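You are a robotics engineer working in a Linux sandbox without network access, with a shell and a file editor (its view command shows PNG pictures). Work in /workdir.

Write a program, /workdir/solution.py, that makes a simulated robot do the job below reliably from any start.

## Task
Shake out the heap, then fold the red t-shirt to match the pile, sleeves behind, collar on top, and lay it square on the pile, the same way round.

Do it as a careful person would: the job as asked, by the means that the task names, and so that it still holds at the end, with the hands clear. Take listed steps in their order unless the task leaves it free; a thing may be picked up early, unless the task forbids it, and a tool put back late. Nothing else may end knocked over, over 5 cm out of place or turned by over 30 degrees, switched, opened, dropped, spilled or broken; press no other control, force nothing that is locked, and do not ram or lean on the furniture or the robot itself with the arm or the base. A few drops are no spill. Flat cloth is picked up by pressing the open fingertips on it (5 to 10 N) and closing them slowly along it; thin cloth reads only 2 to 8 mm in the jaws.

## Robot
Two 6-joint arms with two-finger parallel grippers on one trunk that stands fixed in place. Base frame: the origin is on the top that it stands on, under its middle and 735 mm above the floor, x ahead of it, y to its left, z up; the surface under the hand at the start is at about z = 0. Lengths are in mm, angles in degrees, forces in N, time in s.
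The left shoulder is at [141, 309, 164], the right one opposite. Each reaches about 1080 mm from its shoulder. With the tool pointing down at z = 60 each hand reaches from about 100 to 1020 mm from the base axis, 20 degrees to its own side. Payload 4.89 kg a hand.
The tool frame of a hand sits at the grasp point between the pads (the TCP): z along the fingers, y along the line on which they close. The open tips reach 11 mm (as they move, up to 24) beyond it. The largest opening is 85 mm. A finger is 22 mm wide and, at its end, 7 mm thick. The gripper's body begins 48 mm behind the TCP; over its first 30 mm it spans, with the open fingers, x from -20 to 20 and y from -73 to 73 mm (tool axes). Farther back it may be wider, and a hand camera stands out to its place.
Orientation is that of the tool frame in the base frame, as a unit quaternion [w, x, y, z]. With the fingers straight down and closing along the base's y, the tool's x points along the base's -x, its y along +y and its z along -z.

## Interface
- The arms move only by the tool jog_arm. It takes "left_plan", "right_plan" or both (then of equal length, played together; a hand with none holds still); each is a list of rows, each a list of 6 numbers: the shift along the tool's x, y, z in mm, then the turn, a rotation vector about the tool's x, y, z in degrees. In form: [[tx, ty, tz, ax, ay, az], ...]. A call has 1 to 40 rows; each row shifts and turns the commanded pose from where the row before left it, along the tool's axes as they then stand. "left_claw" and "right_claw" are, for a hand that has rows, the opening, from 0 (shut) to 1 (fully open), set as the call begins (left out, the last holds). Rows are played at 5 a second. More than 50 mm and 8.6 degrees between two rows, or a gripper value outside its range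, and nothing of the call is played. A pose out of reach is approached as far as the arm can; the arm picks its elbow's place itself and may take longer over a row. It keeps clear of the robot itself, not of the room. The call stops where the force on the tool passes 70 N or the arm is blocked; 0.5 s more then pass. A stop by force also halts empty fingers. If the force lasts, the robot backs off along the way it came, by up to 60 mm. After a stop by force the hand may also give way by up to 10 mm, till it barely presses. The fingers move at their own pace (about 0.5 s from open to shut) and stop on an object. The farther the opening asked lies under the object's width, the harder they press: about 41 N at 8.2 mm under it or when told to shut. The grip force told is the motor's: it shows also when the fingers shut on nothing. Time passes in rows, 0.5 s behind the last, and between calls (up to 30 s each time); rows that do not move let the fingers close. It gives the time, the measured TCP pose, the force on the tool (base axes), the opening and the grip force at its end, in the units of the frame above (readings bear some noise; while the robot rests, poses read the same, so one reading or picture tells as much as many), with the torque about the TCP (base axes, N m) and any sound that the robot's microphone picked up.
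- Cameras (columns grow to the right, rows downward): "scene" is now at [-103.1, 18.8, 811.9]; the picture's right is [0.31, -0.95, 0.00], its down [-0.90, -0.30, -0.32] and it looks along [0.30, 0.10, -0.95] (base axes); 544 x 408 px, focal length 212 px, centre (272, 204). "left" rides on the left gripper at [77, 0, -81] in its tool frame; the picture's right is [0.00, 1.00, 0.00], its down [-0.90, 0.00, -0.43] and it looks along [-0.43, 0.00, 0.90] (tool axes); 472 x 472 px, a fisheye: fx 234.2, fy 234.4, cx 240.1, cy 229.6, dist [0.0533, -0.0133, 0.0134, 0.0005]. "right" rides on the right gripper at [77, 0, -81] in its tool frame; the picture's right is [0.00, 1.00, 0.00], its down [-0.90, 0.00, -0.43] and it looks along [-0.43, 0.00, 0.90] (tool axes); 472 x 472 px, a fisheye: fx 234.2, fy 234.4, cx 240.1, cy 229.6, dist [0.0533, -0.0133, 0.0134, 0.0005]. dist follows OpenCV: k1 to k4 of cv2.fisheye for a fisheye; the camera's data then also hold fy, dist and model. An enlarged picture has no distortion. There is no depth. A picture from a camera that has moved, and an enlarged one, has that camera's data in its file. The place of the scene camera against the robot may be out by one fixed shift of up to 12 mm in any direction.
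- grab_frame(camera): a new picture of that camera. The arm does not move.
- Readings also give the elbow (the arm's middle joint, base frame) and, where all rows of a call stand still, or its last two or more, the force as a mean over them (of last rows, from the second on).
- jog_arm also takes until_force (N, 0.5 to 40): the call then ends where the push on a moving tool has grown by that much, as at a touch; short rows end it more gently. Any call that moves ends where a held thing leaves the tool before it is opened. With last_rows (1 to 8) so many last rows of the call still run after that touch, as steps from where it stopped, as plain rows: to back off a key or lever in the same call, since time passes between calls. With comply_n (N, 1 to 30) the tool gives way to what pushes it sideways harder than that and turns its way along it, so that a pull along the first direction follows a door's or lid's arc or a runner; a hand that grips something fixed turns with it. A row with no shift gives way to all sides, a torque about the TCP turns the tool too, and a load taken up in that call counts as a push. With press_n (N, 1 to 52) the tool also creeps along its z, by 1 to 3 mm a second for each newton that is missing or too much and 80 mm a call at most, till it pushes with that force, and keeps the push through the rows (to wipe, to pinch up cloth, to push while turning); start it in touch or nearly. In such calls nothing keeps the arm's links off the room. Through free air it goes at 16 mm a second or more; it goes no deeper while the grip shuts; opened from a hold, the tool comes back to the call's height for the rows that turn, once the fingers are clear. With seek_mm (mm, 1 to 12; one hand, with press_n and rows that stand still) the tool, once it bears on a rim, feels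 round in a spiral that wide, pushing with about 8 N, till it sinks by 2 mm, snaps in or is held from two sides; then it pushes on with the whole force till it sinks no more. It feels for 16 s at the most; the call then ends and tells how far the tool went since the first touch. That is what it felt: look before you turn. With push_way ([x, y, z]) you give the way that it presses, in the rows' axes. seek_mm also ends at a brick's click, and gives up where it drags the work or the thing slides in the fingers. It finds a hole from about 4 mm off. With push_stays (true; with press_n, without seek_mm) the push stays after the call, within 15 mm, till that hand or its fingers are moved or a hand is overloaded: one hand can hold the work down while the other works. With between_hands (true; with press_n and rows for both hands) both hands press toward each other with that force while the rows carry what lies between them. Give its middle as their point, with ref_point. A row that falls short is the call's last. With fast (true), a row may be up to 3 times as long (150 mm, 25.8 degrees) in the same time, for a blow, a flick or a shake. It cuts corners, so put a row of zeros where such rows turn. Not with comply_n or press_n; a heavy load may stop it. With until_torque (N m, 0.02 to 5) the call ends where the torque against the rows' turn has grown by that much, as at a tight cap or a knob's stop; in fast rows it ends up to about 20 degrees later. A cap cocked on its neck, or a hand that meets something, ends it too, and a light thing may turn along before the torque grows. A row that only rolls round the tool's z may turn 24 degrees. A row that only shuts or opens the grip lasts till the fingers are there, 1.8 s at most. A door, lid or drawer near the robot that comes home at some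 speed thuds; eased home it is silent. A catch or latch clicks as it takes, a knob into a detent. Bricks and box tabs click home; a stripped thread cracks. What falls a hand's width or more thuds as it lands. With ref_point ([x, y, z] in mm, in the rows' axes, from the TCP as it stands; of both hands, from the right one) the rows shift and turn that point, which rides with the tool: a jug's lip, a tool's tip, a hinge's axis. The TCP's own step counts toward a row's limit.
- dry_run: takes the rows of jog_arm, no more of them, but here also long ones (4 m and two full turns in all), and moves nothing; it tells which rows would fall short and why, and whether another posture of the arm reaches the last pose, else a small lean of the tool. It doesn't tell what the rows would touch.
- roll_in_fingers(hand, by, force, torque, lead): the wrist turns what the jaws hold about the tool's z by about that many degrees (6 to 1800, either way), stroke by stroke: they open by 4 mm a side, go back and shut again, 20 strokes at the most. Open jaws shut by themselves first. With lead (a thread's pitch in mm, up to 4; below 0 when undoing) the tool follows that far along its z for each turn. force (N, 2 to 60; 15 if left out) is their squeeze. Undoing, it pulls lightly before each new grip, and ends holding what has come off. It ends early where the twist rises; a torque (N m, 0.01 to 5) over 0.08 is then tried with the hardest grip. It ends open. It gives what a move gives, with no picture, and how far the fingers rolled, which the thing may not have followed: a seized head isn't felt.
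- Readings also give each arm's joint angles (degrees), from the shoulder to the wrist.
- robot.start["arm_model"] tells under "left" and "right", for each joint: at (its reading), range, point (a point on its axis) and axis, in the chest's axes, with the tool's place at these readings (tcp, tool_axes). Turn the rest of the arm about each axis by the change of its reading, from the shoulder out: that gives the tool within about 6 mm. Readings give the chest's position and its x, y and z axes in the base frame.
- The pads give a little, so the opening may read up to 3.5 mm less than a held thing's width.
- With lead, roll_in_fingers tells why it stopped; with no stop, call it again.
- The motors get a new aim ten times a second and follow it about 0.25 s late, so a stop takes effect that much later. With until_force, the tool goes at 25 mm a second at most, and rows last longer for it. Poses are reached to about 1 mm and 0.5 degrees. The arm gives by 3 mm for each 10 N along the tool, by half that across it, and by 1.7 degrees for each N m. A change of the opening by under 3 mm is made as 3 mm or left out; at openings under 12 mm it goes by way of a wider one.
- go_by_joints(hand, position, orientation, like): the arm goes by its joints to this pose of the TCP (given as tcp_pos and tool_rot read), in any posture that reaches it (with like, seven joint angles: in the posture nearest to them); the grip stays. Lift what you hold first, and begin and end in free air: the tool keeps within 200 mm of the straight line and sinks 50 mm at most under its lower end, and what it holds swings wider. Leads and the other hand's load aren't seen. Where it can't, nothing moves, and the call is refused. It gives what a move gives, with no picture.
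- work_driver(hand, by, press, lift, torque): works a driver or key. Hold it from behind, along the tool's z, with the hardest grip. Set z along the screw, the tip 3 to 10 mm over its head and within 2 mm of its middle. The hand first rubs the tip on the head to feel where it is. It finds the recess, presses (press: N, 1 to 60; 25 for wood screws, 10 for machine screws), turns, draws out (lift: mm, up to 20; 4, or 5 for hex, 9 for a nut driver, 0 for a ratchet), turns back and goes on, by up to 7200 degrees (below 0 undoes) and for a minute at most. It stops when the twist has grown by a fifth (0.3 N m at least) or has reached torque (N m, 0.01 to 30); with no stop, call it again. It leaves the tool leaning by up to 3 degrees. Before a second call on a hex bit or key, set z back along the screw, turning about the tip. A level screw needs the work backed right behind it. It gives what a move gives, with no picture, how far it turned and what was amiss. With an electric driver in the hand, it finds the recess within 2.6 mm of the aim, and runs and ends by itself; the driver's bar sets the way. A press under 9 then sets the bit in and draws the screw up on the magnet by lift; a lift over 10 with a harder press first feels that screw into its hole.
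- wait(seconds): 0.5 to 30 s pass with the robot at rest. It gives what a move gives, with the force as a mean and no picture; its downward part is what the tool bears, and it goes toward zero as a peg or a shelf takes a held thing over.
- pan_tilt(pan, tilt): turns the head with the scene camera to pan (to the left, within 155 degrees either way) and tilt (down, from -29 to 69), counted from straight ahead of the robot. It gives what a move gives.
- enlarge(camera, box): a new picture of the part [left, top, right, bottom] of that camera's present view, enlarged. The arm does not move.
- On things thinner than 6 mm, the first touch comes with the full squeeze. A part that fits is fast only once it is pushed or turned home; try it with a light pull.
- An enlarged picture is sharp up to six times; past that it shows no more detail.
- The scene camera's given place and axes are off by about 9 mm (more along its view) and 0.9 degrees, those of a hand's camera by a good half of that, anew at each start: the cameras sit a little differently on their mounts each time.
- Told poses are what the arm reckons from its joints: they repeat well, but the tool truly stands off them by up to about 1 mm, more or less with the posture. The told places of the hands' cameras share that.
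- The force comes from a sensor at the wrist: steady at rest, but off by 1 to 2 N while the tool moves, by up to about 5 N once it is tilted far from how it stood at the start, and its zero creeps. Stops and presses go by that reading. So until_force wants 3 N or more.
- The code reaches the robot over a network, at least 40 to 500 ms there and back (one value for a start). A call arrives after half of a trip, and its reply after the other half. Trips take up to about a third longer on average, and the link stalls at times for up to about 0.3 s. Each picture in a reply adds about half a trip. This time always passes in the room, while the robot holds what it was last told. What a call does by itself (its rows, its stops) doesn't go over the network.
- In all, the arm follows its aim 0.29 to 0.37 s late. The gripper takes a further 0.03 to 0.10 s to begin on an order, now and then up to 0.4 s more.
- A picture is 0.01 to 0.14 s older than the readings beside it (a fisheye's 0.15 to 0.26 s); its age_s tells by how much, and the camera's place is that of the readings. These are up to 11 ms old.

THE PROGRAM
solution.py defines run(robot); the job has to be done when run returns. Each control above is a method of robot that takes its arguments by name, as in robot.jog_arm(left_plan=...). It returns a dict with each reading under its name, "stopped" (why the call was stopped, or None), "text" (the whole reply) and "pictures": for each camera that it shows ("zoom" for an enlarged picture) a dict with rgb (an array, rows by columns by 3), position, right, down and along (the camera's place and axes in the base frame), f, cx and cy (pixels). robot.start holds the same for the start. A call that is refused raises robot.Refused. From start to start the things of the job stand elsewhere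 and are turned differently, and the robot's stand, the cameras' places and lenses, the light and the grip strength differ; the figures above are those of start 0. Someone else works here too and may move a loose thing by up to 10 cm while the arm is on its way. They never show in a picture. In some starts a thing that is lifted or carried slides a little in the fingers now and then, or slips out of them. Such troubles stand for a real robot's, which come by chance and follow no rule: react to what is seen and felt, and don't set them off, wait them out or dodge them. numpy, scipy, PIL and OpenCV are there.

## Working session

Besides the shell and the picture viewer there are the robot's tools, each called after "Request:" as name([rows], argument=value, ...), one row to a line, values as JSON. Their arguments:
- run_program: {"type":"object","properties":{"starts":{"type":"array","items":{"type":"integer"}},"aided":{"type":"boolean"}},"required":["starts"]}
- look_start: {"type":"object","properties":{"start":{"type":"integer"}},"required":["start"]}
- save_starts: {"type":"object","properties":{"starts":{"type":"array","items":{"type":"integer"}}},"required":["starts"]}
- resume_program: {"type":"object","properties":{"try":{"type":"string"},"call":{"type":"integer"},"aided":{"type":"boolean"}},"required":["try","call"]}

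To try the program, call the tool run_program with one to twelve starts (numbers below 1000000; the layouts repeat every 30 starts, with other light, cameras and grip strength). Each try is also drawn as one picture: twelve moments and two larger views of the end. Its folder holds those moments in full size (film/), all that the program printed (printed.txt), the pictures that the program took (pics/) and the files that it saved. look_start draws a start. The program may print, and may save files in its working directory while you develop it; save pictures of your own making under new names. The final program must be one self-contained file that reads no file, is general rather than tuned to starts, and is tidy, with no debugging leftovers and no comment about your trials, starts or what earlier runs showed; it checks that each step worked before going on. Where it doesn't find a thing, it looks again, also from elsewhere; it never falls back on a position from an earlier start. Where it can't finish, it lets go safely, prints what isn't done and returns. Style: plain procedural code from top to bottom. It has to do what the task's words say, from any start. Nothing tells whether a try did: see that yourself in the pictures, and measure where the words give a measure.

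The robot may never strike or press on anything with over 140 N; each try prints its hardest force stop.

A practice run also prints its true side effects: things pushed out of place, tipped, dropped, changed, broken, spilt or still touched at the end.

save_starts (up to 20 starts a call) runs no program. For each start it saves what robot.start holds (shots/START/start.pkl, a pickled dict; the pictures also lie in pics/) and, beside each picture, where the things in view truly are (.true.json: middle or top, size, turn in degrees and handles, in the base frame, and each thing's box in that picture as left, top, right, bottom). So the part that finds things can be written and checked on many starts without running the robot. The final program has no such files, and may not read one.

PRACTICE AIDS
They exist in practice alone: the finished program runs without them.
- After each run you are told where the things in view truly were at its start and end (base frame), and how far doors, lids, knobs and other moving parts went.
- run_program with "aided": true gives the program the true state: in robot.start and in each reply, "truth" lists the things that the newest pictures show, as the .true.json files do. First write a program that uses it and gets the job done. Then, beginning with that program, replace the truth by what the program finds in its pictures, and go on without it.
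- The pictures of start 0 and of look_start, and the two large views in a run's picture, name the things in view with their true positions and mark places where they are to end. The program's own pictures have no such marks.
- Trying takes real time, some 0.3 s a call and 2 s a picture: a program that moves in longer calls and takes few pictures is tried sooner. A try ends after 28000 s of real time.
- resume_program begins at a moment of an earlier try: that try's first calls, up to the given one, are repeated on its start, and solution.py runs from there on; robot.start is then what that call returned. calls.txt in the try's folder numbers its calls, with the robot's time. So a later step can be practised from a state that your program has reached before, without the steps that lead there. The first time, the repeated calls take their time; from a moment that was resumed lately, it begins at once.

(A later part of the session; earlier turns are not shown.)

Request:
run_program(starts=[30,31,32,33,34,35,36,37,38,39,40,41], aided=true)

```text
start 30: the program ran to its end; ended at 242 s after 135 calls; force stops 0; side effects: none; picture: runs/021_start30/film.png
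truly, at the start (base frame, mm): red t-shirt middle [117.0, 111.0, 32.0], its own corners (two of the hem, then the upper outer ends) [[196.0, 115.0, 1.0], [124.0, 106.0, 1.0], [68.0, 209.0, 1.0], [172.0, 34.0, 1.0]], the middle of its top edge [33.0, 133.0, 5.0], 21% lying open; folded cream t-shirt middle [419.0, 274.0, 41.0], turned 81.0 degrees; folded blue t-shirt middle [422.0, 287.0, 20.0], turned 78.0 degrees; linen board middle [421.0, 278.0, 5.0], turned 79.0 degrees
truly, at the end (base frame, mm): red t-shirt middle [429.0, 272.0, 65.0], its own corners (two of the hem, then the upper outer ends) [[313.0, 236.0, 57.0], [353.0, 313.0, 78.0], [384.0, 277.0, 62.0], [371.0, 228.0, 69.0]], the middle of its top edge [333.0, 292.0, 62.0], 26% lying open; folded cream t-shirt middle [423.0, 274.0, 41.0], turned 80.0 degrees; folded blue t-shirt middle [426.0, 287.0, 20.0], turned 78.0 degrees; linen board middle [421.0, 278.0, 5.0], turned 79.0 degrees
, 3] Fz9.4 w2.4 g22.7 r:[300, -8, 4] Fz7.1 w3.1 g23.1
[118s/1546]   span 291 [[441.0, -289.0, 481.0], [439.0, 9.0, 486.0], [424.0, 12.0, 135.0], [418.0, -321.0, 136.0]]
[128s/1751]   release l:[211, 32, 7] Fz0.8 w2.4 g22.9 r:[211, -262, 8] Fz2.9 w2.8 g23.0
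[133s/1791] view 4 area 1390 front False open 0.92 top 22.0
[133s/1791] flat [ 1.978e+02 -1.239e+02  1.000e-01]
[133s/1791] fold_side
[133s/1791]   fold_over [[518, 71, 0], [226, 26, 0]]
[140s/1847]   pressed [(3, 7.4), (2, 10.8)]
[142s/1892]   pinched l:[517, 69, 5] Fz8.1 w3.1 g23.4 r:[226, 27, 4] Fz7.8 w3.8 g22.7
[145s/1957]   release l:[516, -133, 12] Fz1.8 w2.8 g22.2 r:[224, -97, 14] Fz-0.7 w3.5 g22.5
[150s/2006] view 5 area 1066 front False open 0.69 top 39.0
[150s/2006] fold_side
[150s/2006]   fold_over [[518, -301, 0], [226, -261, 0]]
[157s/2055]   pressed [(3, 8.0), (3, 12.8)]
[163s/2187]   pinched l:[522, -301, 4] Fz9.3 w4.5 g3.6 r:[227, -260, 5] Fz6.5 w2.4 g22.6
[165s/2255]   release l:[517, -131, 12] Fz-0.3 w2.1 g23.1 r:[225, -165, 15] Fz0.7 w2.4 g22.5
[170s/2308] view 6 area 768 front False open 0.51 top 36.0
[170s/2308] fold_hem
[170s/2308]   fold_over [[211, -63, 0], [206, -186, 0]]
[176s/2361]   pressed [(3, 7.4), (3, 6.8)]
[182s/2495]   pinched l:[212, -64, 5] Fz7.6 w5.9 g9.3 r:[208, -185, 5] Fz8.6 w5.9 g13.6
[186s/2573]   release l:[598, -50, 27] Fz0.5 w4.5 g22.6 r:[612, -172, 25] Fz-0.6 w4.5 g22.9
[192s/2606]   pile size [221. 188.]
[192s/2606] pile [419.6 274.8  -9.6] [([419.0, 274.0, 41.0], -9.0)]
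[195s/2614] view 7 area 383 front False open 0.26 top 41.0
[195s/2614] size [222. 191.]
[202s/2677]   pressed [(5, 6.2), (9, 4.8)]
[204s/2731]   pinched l:[431, -48, 9] Fz8.3 w8.4 g22.6 r:[443, -188, 11] Fz7.9 w7.7 g18.5
[206s/2776]   lifted 222 l:[560, -38, 256] Fz-0.4 w7.3 g21.6 r:[573, -178, 258] Fz-1.0 w7.3 g17.2
[206s/2776] lay_on_pile
[214s/2896]   release l:[522, 328, 70] Fz1.1 w7.3 g20.6 r:[498, 190, 70] Fz1.2 w7.3 g17.1
[219s/2932] view 8 area 388 front True open 0.26 top 91.0
[219s/2932] off pile [  8.  -3. -20.  12.]
[226s/2965]   pressed [(57, 5.1), (60, 6.1)]
[228s/3001]   pinched l:[532, 324, 60] Fz8.2 w6.6 g22.3 r:[514, 185, 61] Fz7.4 w5.9 g23.5
[230s/3041]   lifted 216 l:[403, 343, 304] Fz0.1 w6.3 g22.4 r:[384, 204, 302] Fz-0.8 w5.6 g22.4
[230s/3041] lay_on_pile
[236s/3131]   release l:[519, 329, 70] Fz0.9 w6.3 g22.9 r:[496, 191, 70] Fz-0.2 w5.6 g23.1
[241s/3164] view 9 area 391 front True open 0.26 top 87.0
[241s/3164] off pile [-4. 12. -9.  2.]
[241s/3164] size [215. 202.]

start 31: the program ran to its end; ended at 276 s after 138 calls; force stops 0; side effects: none; picture: runs/021_start31/film.png
truly, at the start (base frame, mm): red t-shirt middle [123.0, 129.0, 32.0], its own corners (two of the hem, then the upper outer ends) [[44.0, 125.0, 1.0], [116.0, 134.0, 1.0], [172.0, 31.0, 1.0], [68.0, 206.0, 1.0]], the middle of its top edge [207.0, 107.0, 5.0], 21% lying open; folded cream t-shirt middle [348.0, 295.0, 41.0], turned 97.0 degrees; folded blue t-shirt middle [346.0, 299.0, 20.0], turned 95.0 degrees; linen board middle [349.0, 300.0, 5.0], turned 96.0 degrees
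truly, at the end (base frame, mm): red t-shirt middle [364.0, 300.0, 66.0], its own corners (two of the hem, then the upper outer ends) [[269.0, 227.0, 59.0], [269.0, 338.0, 58.0], [306.0, 342.0, 70.0], [324.0, 323.0, 60.0]], the middle of its top edge [252.0, 288.0, 53.0], 27% lying open; folded cream t-shirt middle [348.0, 295.0, 41.0], turned 97.0 degrees; folded blue t-shirt middle [346.0, 299.0, 20.0], turned 95.0 degrees; linen board middle [349.0, 300.0, 5.0], turned 96.0 degrees
3, 7.4), (1, 8.5)]
[122s/1470]   pinched l:[569, 104, 5] Fz6.8 w3.5 g7.3 r:[372, -25, 3] Fz8.1 w4.5 g5.0
[132s/1683]   span 290 [[435.0, 3.0, 484.0], [519.0, -13.0, 215.0], [460.0, -233.0, 58.0], [379.0, -317.0, 439.0]]
[143s/1914]   release l:[206, 31, 8] Fz0.4 w3.2 g6.6 r:[207, -260, 6] Fz0.4 w4.0 g4.6
[148s/1963] view 4 area 1251 front False open 0.84 top 22.0
[148s/1963] hang_by_hem
[157s/2014]   pressed [(2, 9.2), (3, 7.8)]
[163s/2156]   pinched l:[472, 56, 4] Fz7.6 w2.4 g36.1 r:[199, 18, 4] Fz8.0 w3.5 g6.4
[171s/2309]   span 302 [[441.0, -287.0, 481.0], [436.0, 12.0, 493.0], [409.0, 34.0, 142.0], [427.0, -314.0, 134.0]]
[182s/2467]   release l:[207, 38, 5] Fz0.2 w2.4 g35.4 r:[207, -266, 8] Fz2.0 w3.2 g4.8
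[188s/2497] view 5 area 1445 front False open 0.94 top 32.0
[188s/2497] flat [ 192.1 -114.8    1.7]
[188s/2497] fold_side
[188s/2497]   fold_over [[507, 72, 0], [216, 34, 0]]
[197s/2526]   pressed [(5, 7.2), (2, 9.3)]
[199s/2553]   pinched l:[506, 72, 6] Fz8.3 w2.9 g36.0 r:[216, 36, 3] Fz12.9 w2.4 g36.2
[201s/2590]   release l:[512, -97, 13] Fz1.2 w2.9 g36.1 r:[219, -86, 15] Fz0.8 w2.4 g35.6
[206s/2621] view 6 area 1121 front False open 0.74 top 39.0
[206s/2621] fold_side
[206s/2621]   fold_over [[519, -326, 0], [224, -253, 0]]
[215s/2654]   pressed [(2, 9.1), (3, 8.4)]
[216s/2682]   pinched l:[516, -326, 4] Fz8.5 w1.9 g35.4 r:[224, -254, 5] Fz7.1 w2.4 g35.9
[220s/2726]   release l:[510, -69, 13] Fz1.1 w1.9 g35.9 r:[220, -152, 14] Fz-0.4 w2.4 g35.5
[224s/2756] view 7 area 774 front False open 0.52 top 33.0
[224s/2756] fold_hem
[224s/2756]   fold_over [[198, -49, 0], [201, -178, 0]]
[232s/2790]   pressed [(3, 5.9), (3, 6.9)]
[234s/2826]   pinched l:[199, -48, 4] Fz7.8 w3.5 g35.7 r:[204, -176, 5] Fz8.9 w4.8 g36.0
[238s/2883]   release l:[590, -28, 24] Fz1.3 w3.5 g35.5 r:[600, -157, 26] Fz0.0 w4.0 g35.0
[244s/2911]   pile size [221. 187.]
[244s/2911] pile [349.3 295.1   7.6] [([348.0, 295.0, 41.0], 7.0)]
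[248s/2919] view 8 area 376 front False open 0.26 top 36.0
[248s/2919] size [217. 183.]
[256s/2954]   pressed [(6, 3.8), (6, 4.0)]
[258s/2985]   pinched l:[419, -35, 9] Fz7.5 w7.2 g27.5 r:[432, -171, 8] Fz8.4 w5.6 g36.0
[260s/3020]   lifted 217 l:[548, -28, 252] Fz-0.9 w7.2 g25.9 r:[561, -162, 252] Fz-0.3 w5.6 g35.8
[260s/3020] lay_on_pile
[268s/3141]   release l:[429, 372, 70] Fz2.3 w6.7 g25.6 r:[447, 240, 70] Fz0.8 w5.6 g35.1
[274s/3173] view 9 area 397 front True open 0.27 top 89.0
[274s/3173] off pile [ 3.  7. -1.  2.]
[274s/3173] size [230. 198.]

start 32: the program ran to its end; ended at 400 s after 199 calls; force stops 0; side effects: none; picture: runs/021_start32/film.png
truly, at the start (base frame, mm): red t-shirt middle [117.0, 111.0, 32.0], its own corners (two of the hem, then the upper outer ends) [[196.0, 115.0, 1.0], [124.0, 106.0, 1.0], [68.0, 209.0, 1.0], [172.0, 34.0, 1.0]], the middle of its top edge [33.0, 133.0, 5.0], 21% lying open; folded cream t-shirt middle [408.0, 309.0, 41.0], turned 95.0 degrees; folded blue t-shirt middle [406.0, 314.0, 20.0], turned 93.0 degrees; linen board middle [409.0, 314.0, 5.0], turned 94.0 degrees
truly, at the end (base frame, mm): red t-shirt middle [432.0, 308.0, 67.0], its own corners (two of the hem, then the upper outer ends) [[354.0, 220.0, 58.0], [342.0, 359.0, 58.0], [389.0, 280.0, 63.0], [409.0, 355.0, 68.0]], the middle of its top edge [322.0, 301.0, 53.0], 27% lying open; folded cream t-shirt middle [408.0, 309.0, 41.0], turned 95.0 degrees; folded blue t-shirt middle [406.0, 314.0, 20.0], turned 93.0 degrees; linen board middle [409.0, 314.0, 5.0], turned 94.0 degrees
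6s/2904]   pinched l:[521, -6, 5] Fz7.1 w3.2 g24.6 r:[550, -245, 4] Fz8.4 w4.0 g25.3
[252s/3048]   span 358 [[376.0, -255.0, 109.0], [401.0, 36.0, 127.0], [412.0, 81.0, 475.0], [412.0, -352.0, 438.0]]
[262s/3123]   release l:[570, 64, 9] Fz0.0 w3.2 g24.6 r:[570, -295, 8] Fz1.3 w3.5 g24.2
[267s/3158] view 7 area 1353 front False open 0.88 top 36.0
[267s/3159] hang_by_hem
[277s/3193]   pressed [(2, 8.8), (4, 9.5)]
[283s/3261]   pinched l:[247, 36, 4] Fz7.8 w2.4 g25.0 r:[228, -256, 6] Fz9.1 w2.4 g25.0
[289s/3316]   span 297 [[435.0, -280.0, 489.0], [436.0, 10.0, 494.0], [415.0, 23.0, 148.0], [435.0, -309.0, 160.0]]
[299s/3391]   release l:[206, 33, 7] Fz2.1 w2.4 g24.8 r:[207, -265, 6] Fz1.9 w2.4 g24.6
[306s/3419] view 8 area 1488 front False open 0.98 top 28.0
[306s/3419] flat [ 186.  -115.     0.4]
[306s/3419] fold_side
[306s/3419]   fold_over [[504, 105, 0], [213, 34, 0]]
[315s/3444]   pressed [(4, 7.8), (2, 13.4)]
[317s/3460]   pinched l:[505, 105, 5] Fz7.3 w1.9 g24.8 r:[213, 35, 3] Fz8.9 w2.4 g24.4
[320s/3488]   release l:[506, -144, 13] Fz1.1 w1.9 g25.4 r:[213, -87, 15] Fz0.6 w2.4 g25.0
[326s/3511] view 9 area 1115 front False open 0.73 top 32.0
[326s/3511] fold_side
[326s/3511]   fold_over [[508, -339, 0], [215, -250, 0]]
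[334s/3531]   pressed [(3, 8.7), (3, 10.7)]
[336s/3543]   pinched l:[506, -337, 4] Fz7.3 w2.4 g25.0 r:[216, -253, 4] Fz7.8 w2.9 g24.5
[339s/3574]   release l:[504, -71, 14] Fz0.9 w2.4 g24.6 r:[213, -158, 14] Fz-0.3 w2.9 g25.0
[344s/3600] view 10 area 766 front False open 0.52 top 51.0
[344s/3600] fold_hem
[344s/3600]   fold_over [[195, -42, 0], [198, -175, 0]]
[352s/3624]   pressed [(3, 7.2), (3, 6.5)]
[354s/3638]   pinched l:[197, -43, 5] Fz8.6 w3.2 g24.7 r:[200, -173, 5] Fz9.0 w4.5 g25.3
[358s/3672]   release l:[593, -37, 27] Fz-1.7 w2.9 g24.7 r:[593, -171, 25] Fz0.3 w4.0 g25.1
[365s/3698]   pile size [220. 186.]
[365s/3698] pile [408.2 309.4   5.7] [([408.0, 309.0, 41.0], 5.0)]
[370s/3706] view 11 area 382 front False open 0.27 top 39.0
[370s/3706] size [216. 190.]
[378s/3737]   pressed [(6, 5.2), (6, 3.7)]
[381s/3762]   pinched l:[419, -37, 9] Fz8.0 w8.8 g14.9 r:[422, -179, 9] Fz7.5 w8.0 g15.8
[384s/3792]   lifted 216 l:[550, -34, 251] Fz-0.2 w8.3 g13.6 r:[552, -176, 252] Fz-0.4 w8.0 g15.5
[384s/3792] lay_on_pile
[392s/3861]   release l:[490, 389, 69] Fz-0.4 w8.3 g12.5 r:[505, 248, 71] Fz1.7 w7.7 g15.1
[398s/3887] view 12 area 390 front True open 0.27 top 89.0
[398s/3887] off pile [  6.  -2. -10.  17.]
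[398s/3887] size [225. 203.]

start 33: the program ran to its end; ended at 365 s after 168 calls; force stops 0; side effects: none; picture: runs/021_start33/film.png
truly, at the start (base frame, mm): red t-shirt middle [123.0, 129.0, 32.0], its own corners (two of the hem, then the upper outer ends) [[44.0, 125.0, 1.0], [116.0, 134.0, 1.0], [172.0, 31.0, 1.0], [68.0, 206.0, 1.0]], the middle of its top edge [207.0, 107.0, 5.0], 21% lying open; folded cream t-shirt middle [396.0, 247.0, 41.0], turned 95.0 degrees; folded blue t-shirt middle [394.0, 253.0, 20.0], turned 92.0 degrees; linen board middle [397.0, 252.0, 5.0], turned 94.0 degrees
truly, at the end (base frame, mm): red t-shirt middle [422.0, 251.0, 67.0], its own corners (two of the hem, then the upper outer ends) [[359.0, 192.0, 63.0], [355.0, 289.0, 53.0], [413.0, 275.0, 79.0], [387.0, 232.0, 58.0]], the middle of its top edge [305.0, 242.0, 54.0], 28% lying open; folded cream t-shirt middle [396.0, 247.0, 41.0], turned 95.0 degrees; folded blue t-shirt middle [394.0, 253.0, 20.0], turned 92.0 degrees; linen board middle [397.0, 252.0, 5.0], turned 94.0 degrees
 l:[228, 30, 4] Fz7.8 w2.8 g40.8 r:[214, -251, 7] Fz8.3 w1.5 g40.7
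[205s/2644]   span 280 [[432.0, -273.0, 483.0], [439.0, 4.0, 504.0], [530.0, -1.0, 157.0], [412.0, -275.0, 122.0]]
[217s/2765]   release l:[208, 26, 7] Fz0.5 w2.8 g40.5 r:[208, -255, 7] Fz0.6 w1.5 g40.8
[224s/2800] view 6 area 1339 front False open 0.86 top 32.0
[224s/2800] hang_by_shoulders
[224s/2800] hang_by_two
[234s/2835]   pressed [(3, 7.6), (1, 9.5)]
[238s/2887]   pinched l:[569, 39, 5] Fz7.6 w3.2 g38.1 r:[590, -199, 3] Fz6.4 w3.2 g37.1
[249s/2996]   span 250 [[391.0, -271.0, 94.0], [411.0, 11.0, 98.0], [340.0, -13.0, 415.0], [448.0, -314.0, 403.0]]
[258s/3073]   release l:[573, 3, 9] Fz0.4 w3.2 g37.9 r:[572, -246, 7] Fz-0.2 w3.2 g36.8
[264s/3101] view 7 area 1365 front False open 0.89 top 34.0
[264s/3101] flat [ 192.9 -114.1   -1.6]
[264s/3101] fold_side
[264s/3101]   fold_over [[517, 39, 0], [225, 29, 0]]
[274s/3134]   pressed [(4, 8.2), (2, 10.2)]
[276s/3158]   pinched l:[517, 39, 5] Fz7.0 w2.4 g40.7 r:[222, 28, 4] Fz6.2 w2.8 g40.7
[279s/3196]   release l:[512, -99, 13] Fz0.2 w2.4 g41.5 r:[221, -83, 14] Fz0.0 w2.4 g40.9
[285s/3230] view 8 area 1093 front False open 0.71 top 32.0
[285s/3230] fold_side
[285s/3230]   fold_over [[507, -316, 0], [217, -251, 0]]
[294s/3265]   pressed [(4, 7.6), (4, 8.7)]
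[301s/3335]   pinched l:[505, -315, 5] Fz7.8 w4.1 g14.2 r:[218, -250, 5] Fz7.0 w2.4 g40.4
[304s/3363]   release l:[512, -116, 14] Fz2.0 w3.6 g13.6 r:[219, -157, 14] Fz0.0 w2.4 g40.3
[309s/3391] view 9 area 784 front False open 0.52 top 42.0
[309s/3391] fold_hem
[309s/3391]   fold_over [[210, -48, 0], [199, -173, 0]]
[318s/3416]   pressed [(3, 7.6), (2, 7.4)]
[320s/3443]   pinched l:[210, -47, 5] Fz8.2 w3.6 g40.8 r:[201, -173, 5] Fz8.2 w3.6 g40.9
[324s/3483]   release l:[587, -46, 26] Fz1.2 w3.2 g40.3 r:[599, -173, 25] Fz-0.2 w3.6 g40.9
[331s/3505]   pile size [221. 188.]
[331s/3505] pile [397.4 248.6   5.4] [([396.0, 247.0, 41.0], 5.0)]
[335s/3512] view 10 area 382 front False open 0.26 top 43.0
[335s/3512] size [222. 190.]
[343s/3542]   pressed [(6, 4.8), (6, 5.0)]
[346s/3575]   pinched l:[427, -36, 9] Fz8.6 w7.6 g28.9 r:[429, -178, 9] Fz9.3 w6.9 g31.3
[348s/3611]   lifted 222 l:[556, -41, 257] Fz-0.5 w7.1 g29.2 r:[558, -182, 257] Fz-1.8 w6.4 g30.6
[348s/3611] lay_on_pile
[357s/3690]   release l:[482, 328, 70] Fz1.2 w7.1 g28.8 r:[495, 188, 70] Fz1.1 w6.4 g30.0
[362s/3720] view 11 area 427 front True open 0.28 top 95.0
[362s/3720] off pile [13. 13. -9.  4.]
[362s/3720] size [232. 207.]

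start 34: the program ran to its end; ended at 329 s after 177 calls; force stops 0; side effects: none; picture: runs/021_start34/film.png
truly, at the start (base frame, mm): red t-shirt middle [123.0, 129.0, 32.0], its own corners (two of the hem, then the upper outer ends) [[44.0, 125.0, 1.0], [116.0, 134.0, 1.0], [172.0, 31.0, 1.0], [68.0, 206.0, 1.0]], the middle of its top edge [207.0, 107.0, 5.0], 21% lying open; folded cream t-shirt middle [384.0, 213.0, 41.0], turned 81.0 degrees; folded blue t-shirt middle [387.0, 226.0, 20.0], turned 78.0 degrees; linen board middle [386.0, 217.0, 5.0], turned 79.0 degrees
truly, at the end (base frame, mm): red t-shirt middle [407.0, 211.0, 66.0], its own corners (two of the hem, then the upper outer ends) [[322.0, 169.0, 54.0], [333.0, 283.0, 62.0], [384.0, 183.0, 80.0], [394.0, 213.0, 56.0]], the middle of its top edge [287.0, 227.0, 53.0], 27% lying open; folded cream t-shirt middle [384.0, 213.0, 41.0], turned 81.0 degrees; folded blue t-shirt middle [387.0, 226.0, 20.0], turned 78.0 degrees; linen board middle [386.0, 217.0, 5.0], turned 79.0 degrees
] Fz9.0 w2.9 g36.8 r:[533, -55, 5] Fz8.9 w3.1 g36.7
[187s/2584]   span 285 [[450.0, -311.0, 461.0], [450.0, -38.0, 483.0], [427.0, -18.0, 180.0], [435.0, -346.0, 198.0]]
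[198s/2725]   release l:[207, -16, 8] Fz3.4 w2.4 g36.8 r:[207, -301, 11] Fz5.0 w3.1 g37.0
[206s/2782] view 6 area 1203 front False open 0.79 top 32.0
[206s/2783] hang_by_shoulders
[206s/2783] hang_by_two
[214s/2812]   pressed [(2, 8.3), (1, 7.9)]
[216s/2832]   pinched l:[501, -41, 4] Fz6.6 w2.9 g37.1 r:[514, -280, 3] Fz7.9 w3.1 g36.6
[225s/3015]   span 252 [[376.0, -295.0, 76.0], [381.0, -16.0, 109.0], [425.0, 18.0, 422.0], [359.0, -354.0, 342.0]]
[234s/3150]   release l:[572, -40, 9] Fz0.5 w2.9 g36.8 r:[571, -294, 8] Fz0.8 w3.1 g37.0
[239s/3181] view 7 area 1406 front False open 0.92 top 29.0
[239s/3181] flat [ 195.  -146.3   -8. ]
[239s/3181] fold_side
[239s/3181]   fold_over [[542, 22, 0], [243, -4, 0]]
[246s/3211]   pressed [(2, 8.4), (2, 12.0)]
[248s/3229]   pinched l:[541, 24, 4] Fz7.5 w1.9 g36.6 r:[244, -2, 4] Fz4.7 w1.9 g36.5
[251s/3263]   release l:[507, -220, 13] Fz0.8 w1.9 g37.3 r:[226, -122, 13] Fz-0.6 w1.9 g36.9
[257s/3289] view 8 area 1090 front False open 0.71 top 28.0
[257s/3289] fold_side
[257s/3289]   fold_over [[483, -396, 0], [205, -280, 0]]
[265s/3319]   pressed [(4, 8.0), (4, 10.6)]
[271s/3373]   pinched l:[483, -397, 5] Fz8.5 w3.6 g7.3 r:[207, -280, 5] Fz6.6 w3.1 g12.8
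[275s/3401]   release l:[513, -168, 15] Fz4.9 w3.6 g6.7 r:[216, -196, 14] Fz0.5 w3.1 g12.7
[281s/3436] view 9 area 750 front False open 0.49 top 45.0
[281s/3436] fold_hem
[281s/3436]   fold_over [[214, -73, 0], [202, -199, 0]]
[288s/3460]   pressed [(3, 6.5), (3, 8.0)]
[290s/3478]   pinched l:[216, -72, 5] Fz7.8 w3.1 g36.8 r:[204, -199, 5] Fz9.0 w4.1 g36.6
[293s/3510]   release l:[600, -120, 24] Fz1.3 w3.1 g36.8 r:[582, -244, 27] Fz-0.2 w3.6 g36.6
[300s/3531]   pile size [221. 188.]
[300s/3531] pile [385.7 214.3  -9.7] [([384.0, 213.0, 41.0], -9.0)]
[303s/3538] view 10 area 371 front False open 0.26 top 44.0
[303s/3538] size [214. 189.]
[310s/3566]   pressed [(6, 6.0), (7, 4.4)]
[312s/3599]   pinched l:[433, -96, 10] Fz8.1 w7.7 g36.8 r:[416, -238, 10] Fz7.8 w8.4 g27.0
[315s/3629]   lifted 214 l:[562, -110, 248] Fz-0.3 w7.7 g36.6 r:[546, -252, 250] Fz-1.3 w7.2 g22.4
[315s/3629] lay_on_pile
[323s/3705]   release l:[484, 271, 69] Fz1.7 w7.7 g36.7 r:[462, 129, 70] Fz1.0 w7.2 g22.1
[328s/3727] view 11 area 397 front True open 0.27 top 89.0
[328s/3727] off pile [ 8.  8. -1.  3.]
[328s/3727] size [235. 200.]

start 35: the program ran to its end; ended at 323 s after 182 calls; force stops 0; side effects: none; picture: runs/021_start35/film.png
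truly, at the start (base frame, mm): red t-shirt middle [123.0, 129.0, 32.0], its own corners (two of the hem, then the upper outer ends) [[44.0, 125.0, 1.0], [116.0, 134.0, 1.0], [172.0, 31.0, 1.0], [68.0, 206.0, 1.0]], the middle of its top edge [207.0, 107.0, 5.0], 21% lying open; folded cream t-shirt middle [423.0, 260.0, 41.0], turned 96.0 degrees; folded blue t-shirt middle [420.0, 265.0, 20.0], turned 93.0 degrees; linen board middle [423.0, 265.0, 5.0], turned 94.0 degrees
truly, at the end (base frame, mm): red t-shirt middle [433.0, -219.0, 26.0], its own corners (two of the hem, then the upper outer ends) [[363.0, -143.0, 2.0], [366.0, -123.0, 4.0], [499.0, -180.0, 7.0], [451.0, -401.0, 19.0]], the middle of its top edge [432.0, -251.0, 2.0], 23% lying open
]   pinched r:[316, -230, 6] Fz8.3 w5.3 g30.9
[154s/2428]   release r:[412, -598, 15] Fz2.2 w4.8 g30.8
[161s/2467] view 5 area 643 front False open 0.43 top 36.0
[161s/2468] hang_by_two
[169s/2500]   pressed [(5, 5.0), (2, 6.0)]
[171s/2528]   pinched l:[496, -312, 5] Fz6.6 w2.8 g21.6 r:[447, -632, 4] Fz8.2 w2.5 g30.9
[183s/2679]   span 377 [[413.0, 121.0, 273.0], [412.0, 18.0, 404.0], [403.0, -289.0, 487.0], [380.0, -91.0, 71.0]]
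[191s/2761]   release l:[569, 71, 9] Fz1.8 w2.8 g22.2 r:[569, -306, 9] Fz1.3 w2.5 g31.3
[196s/2787] view 6 area 1283 front False open 0.84 top 30.0
[196s/2788] hang_by_two
[203s/2815]   pressed [(16, 1.9), (1, 9.3)]
[205s/2830]   pressed [(11, 3.2), (1, 8.6)]
[206s/2851]   pinched l:[409, 127, 12] Fz8.3 w2.5 g30.8 r:[190, -74, 3] Fz8.0 w2.5 g30.8
[216s/2935]   span 338 [[400.0, 42.0, 472.0], [389.0, 83.0, 183.0], [426.0, -154.0, 19.0], [399.0, -311.0, 469.0]]
[224s/2994]   release l:[569, 54, 8] Fz1.1 w2.5 g30.4 r:[568, -285, 8] Fz0.5 w2.5 g31.4
[230s/3016] view 7 area 1286 front True open 0.84 top 36.0
[230s/3017] hang_by_hem
[238s/3039]   pressed [(2, 6.0), (2, 7.9)]
[240s/3055]   pinched l:[301, 86, 3] Fz8.1 w2.8 g31.0 r:[569, 48, 4] Fz7.4 w2.5 g31.0
[247s/3125]   span 297 [[443.0, -278.0, 488.0], [446.0, 6.0, 488.0], [470.0, -1.0, 159.0], [410.0, -315.0, 157.0]]
[257s/3209]   release l:[205, 35, 7] Fz2.1 w2.5 g30.7 r:[205, -264, 8] Fz3.6 w2.5 g30.7
[264s/3244] view 8 area 1294 front False open 0.84 top 39.0
[264s/3245] hang_by_shoulders
[264s/3245] hang_by_two
[271s/3268]   pressed [(1, 6.9), (1, 9.1)]
[273s/3287]   pinched l:[551, -4, 3] Fz9.5 w3.1 g30.9 r:[537, -242, 3] Fz7.9 w2.8 g31.2
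[282s/3362]   span 251 [[392.0, -266.0, 98.0], [412.0, 19.0, 96.0], [360.0, 1.0, 384.0], [383.0, -313.0, 406.0]]
[291s/3421]   release l:[569, 11, 8] Fz0.8 w3.1 g30.9 r:[568, -238, 9] Fz0.4 w2.8 g30.9
[296s/3445] view 9 area 1378 front False open 0.9 top 30.0
[296s/3445] hang_by_hem
[304s/3465]   pressed [(2, 7.1), (8, 1.4)]
[306s/3473]   pressed [(2, 6.4), (6, 8.7)]
[308s/3492]   pinched l:[226, 27, 3] Fz8.3 w3.9 g31.0 r:[214, -260, 7] Fz6.2 w1.7 g30.9
trying again: the cloth is not in the fingers
[312s/3521] put_down
[315s/3545]   release l:[421, -190, 340] Fz0.3 w3.6 g30.5 r:[461, -520, 485] Fz0.4 w0.0 g23.6
[317s/3561]   release r:[461, -520, 485] Fz0.5 w0.0 g24.4
this attempt failed: the shirt would not come to lie flat
[319s/3565] put_down
[319s/3565]   release 
[321s/3567]   release 
not done: the shirt does not lie folded on the pile

start 36: the program ran to its end; ended at 361 s after 171 calls; force stops 0; side effects: none; picture: runs/021_start36/film.png
truly, at the start (base frame, mm): red t-shirt middle [123.0, 129.0, 32.0], its own corners (two of the hem, then the upper outer ends) [[44.0, 125.0, 1.0], [116.0, 134.0, 1.0], [172.0, 31.0, 1.0], [68.0, 206.0, 1.0]], the middle of its top edge [207.0, 107.0, 5.0], 21% lying open; folded cream t-shirt middle [353.0, 308.0, 41.0], turned 100.0 degrees; folded blue t-shirt middle [351.0, 310.0, 20.0], turned 98.0 degrees; linen board middle [354.0, 313.0, 5.0], turned 99.0 degrees
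truly, at the end (base frame, mm): red t-shirt middle [379.0, 318.0, 66.0], its own corners (two of the hem, then the upper outer ends) [[301.0, 270.0, 53.0], [266.0, 350.0, 58.0], [374.0, 364.0, 65.0], [392.0, 303.0, 82.0]], the middle of its top edge [262.0, 302.0, 53.0], 27% lying open; folded cream t-shirt middle [353.0, 308.0, 41.0], turned 100.0 degrees; folded blue t-shirt middle [351.0, 310.0, 20.0], turned 98.0 degrees; linen board middle [354.0, 313.0, 5.0], turned 99.0 degrees
60, -122, 3] Fz7.4 w3.2 g33.8 r:[540, -52, 3] Fz10.1 w2.9 g33.5
[197s/2437]   span 286 [[456.0, -273.0, 488.0], [441.0, 7.0, 485.0], [443.0, 24.0, 174.0], [439.0, -281.0, 161.0]]
[208s/2572]   release l:[208, 26, 7] Fz0.8 w3.2 g33.9 r:[209, -260, 8] Fz4.9 w2.3 g33.9
[217s/2630] view 6 area 1295 front False open 0.86 top 26.0
[217s/2630] hang_by_shoulders
[217s/2630] hang_by_two
[227s/2661]   pressed [(2, 8.3), (1, 9.6)]
[229s/2685]   pinched l:[549, -3, 3] Fz7.9 w2.3 g33.8 r:[545, -243, 3] Fz7.8 w2.3 g33.8
[238s/2803]   span 253 [[387.0, -250.0, 85.0], [349.0, -20.0, 95.0], [418.0, 72.0, 384.0], [334.0, -257.0, 390.0]]
[248s/2890]   release l:[572, 12, 8] Fz-0.6 w2.3 g33.9 r:[573, -243, 9] Fz0.0 w2.3 g34.0
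[253s/2924] view 7 area 1368 front False open 0.9 top 26.0
[253s/2924] flat [ 195.5 -111.1   -1.3]
[253s/2924] fold_side
[253s/2924]   fold_over [[520, 72, 0], [227, 31, 0]]
[262s/2955]   pressed [(3, 8.7), (2, 8.7)]
[268s/3017]   pinched l:[519, 73, 4] Fz8.2 w2.0 g33.8 r:[227, 29, 3] Fz7.0 w3.6 g8.2
[271s/3045]   release l:[514, -123, 13] Fz-2.3 w2.0 g34.0 r:[223, -78, 13] Fz-0.7 w3.6 g8.6
[277s/3068] view 8 area 1037 front False open 0.68 top 35.0
[277s/3068] fold_side
[277s/3068]   fold_over [[512, -282, 0], [220, -252, 0]]
[285s/3095]   pressed [(4, 6.9), (3, 11.9)]
[287s/3112]   pinched l:[512, -282, 5] Fz7.9 w2.3 g33.8 r:[221, -255, 4] Fz19.2 w3.2 g34.1
[290s/3162]   release l:[515, -139, 12] Fz2.9 w2.3 g33.6 r:[221, -149, 14] Fz0.5 w3.2 g33.7
[296s/3200] view 9 area 748 front False open 0.49 top 43.0
[296s/3200] fold_hem
[296s/3200]   fold_over [[207, -50, 0], [207, -166, 0]]
[304s/3236]   pressed [(4, 7.3), (3, 6.1)]
[310s/3300]   pinched l:[206, -45, 6] Fz8.3 w4.0 g33.7 r:[209, -166, 5] Fz7.4 w8.1 g6.4
[314s/3342]   release l:[588, -62, 26] Fz-0.4 w4.0 g33.9 r:[581, -176, 23] Fz1.6 w5.2 g34.2
[321s/3368]   pile size [221. 188.]
[321s/3368] pile [354.3 310.4   8.9] [([353.0, 308.0, 41.0], 10.0)]
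[326s/3377] view 10 area 369 front False open 0.25 top 43.0
[326s/3377] size [213. 184.]
[334s/3409]   pressed [(5, 6.0), (6, 4.8)]
[340s/3500]   pinched l:[427, -50, 9] Fz8.0 w8.1 g13.6 r:[427, -185, 9] Fz7.8 w7.5 g33.9
[343s/3531]   lifted 213 l:[557, -50, 246] Fz-1.1 w7.5 g12.1 r:[556, -183, 247] Fz-1.1 w7.2 g34.1
[343s/3531] lay_on_pile
[352s/3621]   release l:[429, 391, 70] Fz-0.8 w7.5 g11.5 r:[451, 260, 71] Fz2.8 w7.2 g34.0
[359s/3655] view 11 area 396 front True open 0.27 top 91.0
[359s/3655] off pile [ 9. 11. -6. -3.]
[359s/3655] size [230. 197.]

start 37: the program ran to its end; ended at 267 s after 144 calls; force stops 0; side effects: none; picture: runs/021_start37/film.png
truly, at the start (base frame, mm): red t-shirt middle [117.0, 111.0, 32.0], its own corners (two of the hem, then the upper outer ends) [[196.0, 115.0, 1.0], [124.0, 106.0, 1.0], [68.0, 209.0, 1.0], [172.0, 34.0, 1.0]], the middle of its top edge [33.0, 133.0, 5.0], 21% lying open; folded cream t-shirt middle [419.0, 290.0, 41.0], turned 111.0 degrees; folded blue t-shirt middle [416.0, 297.0, 20.0], turned 109.0 degrees; linen board middle [418.0, 295.0, 5.0], turned 110.0 degrees
truly, at the end (base frame, mm): red t-shirt middle [434.0, 305.0, 66.0], its own corners (two of the hem, then the upper outer ends) [[365.0, 227.0, 59.0], [316.0, 329.0, 59.0], [405.0, 260.0, 66.0], [419.0, 306.0, 56.0]], the middle of its top edge [330.0, 266.0, 53.0], 27% lying open; folded cream t-shirt middle [419.0, 290.0, 41.0], turned 111.0 degrees; folded blue t-shirt middle [416.0, 297.0, 20.0], turned 109.0 degrees; linen board middle [418.0, 295.0, 5.0], turned 110.0 degrees
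ed l:[571, 70, 4] Fz7.9 w3.5 g27.8 r:[319, -6, 3] Fz7.1 w4.8 g7.4
[128s/1742]   span 278 [[439.0, -274.0, 483.0], [441.0, 2.0, 494.0], [436.0, 8.0, 161.0], [395.0, -290.0, 138.0]]
[138s/1945]   release l:[209, 24, 6] Fz1.2 w3.2 g28.4 r:[209, -255, 8] Fz0.2 w4.0 g4.7
[145s/1993] view 4 area 1266 front False open 0.81 top 44.0
[145s/1993] hang_by_shoulders
[145s/1993] hang_by_two
[153s/2047]   pressed [(1, 9.1), (3, 7.4)]
[155s/2106]   pinched l:[558, 8, 3] Fz7.0 w2.9 g27.7 r:[571, -231, 5] Fz8.5 w1.9 g28.0
[166s/2361]   span 308 [[367.0, -258.0, 93.0], [384.0, 31.0, 100.0], [417.0, 108.0, 413.0], [442.0, -321.0, 389.0]]
[175s/2512]   release l:[571, 41, 8] Fz0.0 w2.4 g28.1 r:[572, -267, 9] Fz-0.6 w2.4 g27.9
[180s/2538] view 5 area 1474 front False open 0.96 top 22.0
[180s/2538] flat [ 197.2 -109.6   -1. ]
[180s/2538] fold_side
[180s/2538]   fold_over [[521, 108, 0], [228, 40, 0]]
[188s/2565]   pressed [(3, 8.2), (2, 9.7)]
[189s/2584]   pinched l:[520, 108, 4] Fz7.4 w3.2 g27.3 r:[229, 42, 3] Fz7.5 w2.4 g27.3
[193s/2623]   release l:[516, -153, 13] Fz-0.2 w2.9 g27.6 r:[225, -83, 14] Fz1.1 w1.9 g28.1
[198s/2656] view 6 area 1119 front False open 0.73 top 32.0
[198s/2656] fold_side
[198s/2656]   fold_over [[513, -317, 0], [223, -247, 0]]
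[206s/2699]   pressed [(3, 7.6), (3, 9.1)]
[208s/2732]   pinched l:[514, -317, 4] Fz8.4 w3.5 g27.6 r:[223, -246, 5] Fz2.0 w2.4 g28.0
[211s/2778]   release l:[517, -98, 14] Fz0.5 w3.5 g27.7 r:[224, -151, 14] Fz-2.3 w2.4 g27.4
[216s/2810] view 7 area 755 front False open 0.5 top 32.0
[216s/2810] fold_hem
[216s/2810]   fold_over [[210, -46, 0], [206, -170, 0]]
[223s/2846]   pressed [(3, 6.9), (2, 9.1)]
[225s/2871]   pinched l:[210, -46, 4] Fz9.2 w4.5 g27.5 r:[206, -169, 5] Fz8.7 w3.2 g27.9
[228s/2925]   release l:[594, -40, 24] Fz0.4 w4.0 g28.0 r:[601, -165, 26] Fz-0.7 w3.2 g27.8
[235s/2960]   pile size [225. 187.]
[235s/2960] pile [417.5 292.9  22.5] [([419.0, 290.0, 41.0], 21.0)]
[239s/2969] view 8 area 380 front False open 0.26 top 35.0
[239s/2969] size [221. 182.]
[246s/3005]   pressed [(6, 4.9), (5, 6.4)]
[248s/3039]   pinched l:[423, -41, 9] Fz8.3 w8.0 g15.3 r:[427, -173, 8] Fz8.9 w6.7 g23.3
[251s/3076]   lifted 221 l:[553, -38, 256] Fz-0.6 w7.7 g14.5 r:[556, -170, 256] Fz-1.0 w6.7 g22.2
[251s/3076] lay_on_pile
[260s/3202]   release l:[477, 390, 69] Fz0.7 w7.7 g14.9 r:[528, 267, 72] Fz-0.6 w6.4 g22.2
[266s/3241] view 9 area 397 front True open 0.27 top 90.0
[266s/3241] off pile [ 7. 12. -7. -4.]
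[266s/3241] size [227. 195.]

start 38: the program ran to its end; ended at 274 s after 148 calls; force stops 0; side effects: none; picture: runs/021_start38/film.png
truly, at the start (base frame, mm): red t-shirt middle [117.0, 111.0, 32.0], its own corners (two of the hem, then the upper outer ends) [[196.0, 115.0, 1.0], [124.0, 106.0, 1.0], [68.0, 209.0, 1.0], [172.0, 34.0, 1.0]], the middle of its top edge [33.0, 133.0, 5.0], 21% lying open; folded cream t-shirt middle [439.0, 182.0, 41.0], turned 99.0 degrees; folded blue t-shirt middle [437.0, 185.0, 20.0], turned 96.0 degrees; linen board middle [439.0, 187.0, 5.0], turned 97.0 degrees
truly, at the end (base frame, mm): red t-shirt middle [429.0, -194.0, 9.0], its own corners (two of the hem, then the upper outer ends) [[210.0, -220.0, 9.0], [213.0, -172.0, 23.0], [497.0, -218.0, 7.0], [515.0, -200.0, 28.0]], the middle of its top edge [623.0, -205.0, 2.0], 50% lying open; folded cream t-shirt middle [439.0, 183.0, 41.0], turned 99.0 degrees; folded blue t-shirt middle [437.0, 186.0, 20.0], turned 96.0 degrees; linen board middle [439.0, 188.0, 5.0], turned 97.0 degrees
150.0], [416.0, -364.0, 155.0]]
[123s/1716]   release l:[207, -18, 8] Fz0.5 w2.5 g25.6 r:[209, -323, 7] Fz9.6 w3.6 g25.6
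[129s/1791] view 4 area 1306 front False open 0.85 top 42.0
[129s/1791] hang_by_shoulders
[129s/1791] hang_by_two
[137s/1848]   pressed [(3, 7.4), (1, 9.9)]
[139s/1913]   pinched l:[554, -55, 5] Fz7.1 w4.8 g15.7 r:[563, -295, 3] Fz9.6 w3.2 g25.7
[148s/2111]   span 252 [[411.0, -347.0, 103.0], [372.0, -60.0, 99.0], [451.0, -35.0, 404.0], [380.0, -388.0, 404.0]]
[157s/2326]   release l:[571, -64, 8] Fz0.7 w4.8 g15.9 r:[571, -316, 8] Fz0.0 w3.2 g26.3
[162s/2375] view 5 area 1334 front False open 0.87 top 32.0
[162s/2375] hang_by_hem
[170s/2418]   pressed [(2, 9.5), (7, 1.5)]
[172s/2450]   pressed [(2, 8.5), (6, 7.3)]
[178s/2545]   pinched l:[223, -47, 3] Fz6.9 w4.4 g6.6 r:[221, -326, 7] Fz10.3 w3.2 g26.1
[183s/2597]   span 277 [[439.0, -334.0, 489.0], [439.0, -44.0, 485.0], [435.0, -22.0, 151.0], [418.0, -356.0, 166.0]]
[193s/2713]   release l:[207, -34, 8] Fz0.3 w4.0 g6.2 r:[209, -311, 8] Fz6.4 w3.2 g26.2
[199s/2759] view 6 area 1315 front False open 0.85 top 30.0
[199s/2759] hang_by_shoulders
[199s/2759] hang_by_two
[207s/2794]   pressed [(3, 7.3), (1, 9.6)]
[209s/2814]   pinched l:[570, -45, 4] Fz6.5 w2.9 g25.6 r:[571, -283, 3] Fz7.7 w3.2 g26.1
[219s/2929]   span 276 [[410.0, -345.0, 100.0], [396.0, -63.0, 91.0], [415.0, -11.0, 376.0], [446.0, -401.0, 402.0]]
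[228s/3007]   release l:[573, -51, 11] Fz0.3 w2.9 g26.1 r:[573, -332, 10] Fz0.3 w3.2 g25.9
[233s/3036] view 7 area 1407 front False open 0.92 top 26.0
[233s/3037] flat [ 199.9 -192.    -2.5]
[233s/3037] fold_side
[233s/3037]   fold_over [[529, -1, 0], [234, -47, 0]]
[240s/3058]   pressed [(2, 8.7), (2, 8.5)]
[242s/3072]   pinched l:[531, -2, 3] Fz8.1 w2.1 g25.8 r:[235, -46, 3] Fz6.0 w2.5 g26.1
[245s/3099]   release l:[517, -226, 13] Fz0.5 w2.1 g26.0 r:[229, -164, 13] Fz0.2 w2.5 g26.2
[251s/3123] view 8 area 1095 front False open 0.72 top 28.0
[251s/3123] fold_side
[251s/3123]   fold_over [[511, -407, 0], [222, -331, 0]]
[260s/3167]   pressed [(6, 7.8), (4, 9.6)]
[266s/3241]   pinched l:[510, -406, 7] Fz8.0 w3.6 g6.7 r:[222, -331, 6] Fz11.1 w2.5 g25.2
this attempt failed: stopped in row 12 (left hand): the arm was blocked; the commanded pose is now the measured one
[269s/3279] put_down
[269s/3279]   release l:[518, -194, 22] Fz0.6 w3.2 g6.1 r:[225, -233, 17] Fz0.1 w2.5 g25.9
[271s/3302]   release r:[225, -233, 17] Fz-0.3 w2.5 g25.8
not done: the shirt does not lie folded on the pile

start 39: the program ran to its end; ended at 240 s after 120 calls; force stops 0; side effects: none; picture: runs/021_start39/film.png
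truly, at the start (base frame, mm): red t-shirt middle [123.0, 129.0, 32.0], its own corners (two of the hem, then the upper outer ends) [[44.0, 125.0, 1.0], [116.0, 134.0, 1.0], [172.0, 31.0, 1.0], [68.0, 206.0, 1.0]], the middle of its top edge [207.0, 107.0, 5.0], 21% lying open; folded cream t-shirt middle [460.0, 284.0, 41.0], turned 90.0 degrees; folded blue t-shirt middle [461.0, 294.0, 20.0], turned 87.0 degrees; linen board middle [462.0, 289.0, 5.0], turned 89.0 degrees
truly, at the end (base frame, mm): red t-shirt middle [480.0, 286.0, 67.0], its own corners (two of the hem, then the upper outer ends) [[407.0, 226.0, 54.0], [408.0, 318.0, 53.0], [400.0, 323.0, 72.0], [442.0, 304.0, 60.0]], the middle of its top edge [354.0, 290.0, 53.0], 29% lying open; folded cream t-shirt middle [460.0, 284.0, 41.0], turned 90.0 degrees; folded blue t-shirt middle [461.0, 294.0, 20.0], turned 87.0 degrees; linen board middle [462.0, 289.0, 5.0], turned 89.0 degrees
559, -154, 5] Fz9.0 w3.1 g7.5 r:[366, -152, 3] Fz7.6 w2.5 g21.9
[95s/1037]   span 218 [[400.0, 0.0, 476.0], [370.0, 47.0, 178.0], [399.0, -165.0, 1.0], [401.0, -237.0, 482.0]]
[104s/1196]   release l:[572, -8, 7] Fz0.1 w2.8 g6.8 r:[571, -226, 8] Fz1.5 w2.5 g22.3
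[109s/1241] view 3 area 1013 front True open 0.66 top 41.0
[109s/1241] hang_by_hem
[117s/1288]   pressed [(2, 7.9), (1, 6.2)]
[124s/1428]   pinched l:[307, 49, 3] Fz8.0 w5.3 g2.8 r:[572, -10, 3] Fz7.9 w6.7 g6.1
[132s/1596]   span 312 [[442.0, -299.0, 491.0], [441.0, 22.0, 483.0], [471.0, 17.0, 142.0], [422.0, -307.0, 160.0]]
[143s/1806]   release l:[207, 42, 8] Fz1.5 w2.8 g21.7 r:[211, -273, 6] Fz6.1 w3.6 g21.8
[149s/1867] view 4 area 1398 front False open 0.91 top 26.0
[149s/1867] flat [ 177.4 -124.     1.7]
[149s/1867] fold_side
[149s/1867]   fold_over [[492, 49, 0], [201, 26, 0]]
[158s/1916]   pressed [(3, 8.9), (4, 0.8)]
[159s/1944]   pressed [(3, 7.4), (2, 8.0)]
[161s/1980]   pinched l:[493, 49, 5] Fz7.1 w3.6 g22.0 r:[200, 25, 3] Fz7.9 w3.1 g22.2
[164s/2058]   release l:[495, -92, 12] Fz0.6 w3.1 g21.8 r:[205, -96, 14] Fz1.0 w3.1 g21.8
[170s/2101] view 5 area 1097 front False open 0.72 top 29.0
[170s/2101] fold_side
[170s/2101]   fold_over [[504, -327, 0], [210, -264, 0]]
[178s/2147]   pressed [(2, 8.7), (4, 3.5)]
[180s/2184]   pinched l:[501, -328, 3] Fz7.6 w2.5 g21.8 r:[209, -264, 5] Fz8.5 w2.5 g21.7
[183s/2261]   release l:[496, -86, 12] Fz1.4 w2.5 g21.9 r:[205, -159, 15] Fz1.0 w2.5 g21.9
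[188s/2312] view 6 area 793 front False open 0.54 top 30.0
[188s/2312] fold_hem
[188s/2312]   fold_over [[188, -60, 0], [189, -187, 0]]
[195s/2367]   pressed [(3, 8.3), (3, 4.0)]
[197s/2411]   pinched l:[190, -58, 4] Fz9.4 w2.5 g21.9 r:[189, -185, 5] Fz7.6 w3.1 g21.7
[201s/2477]   release l:[574, -37, 24] Fz-0.1 w2.5 g21.7 r:[588, -164, 26] Fz1.2 w2.8 g22.1
[207s/2510]   pile size [221. 186.]
[207s/2510] pile [461.5 284.    0. ] [([460.0, 284.0, 41.0], 0.0)]
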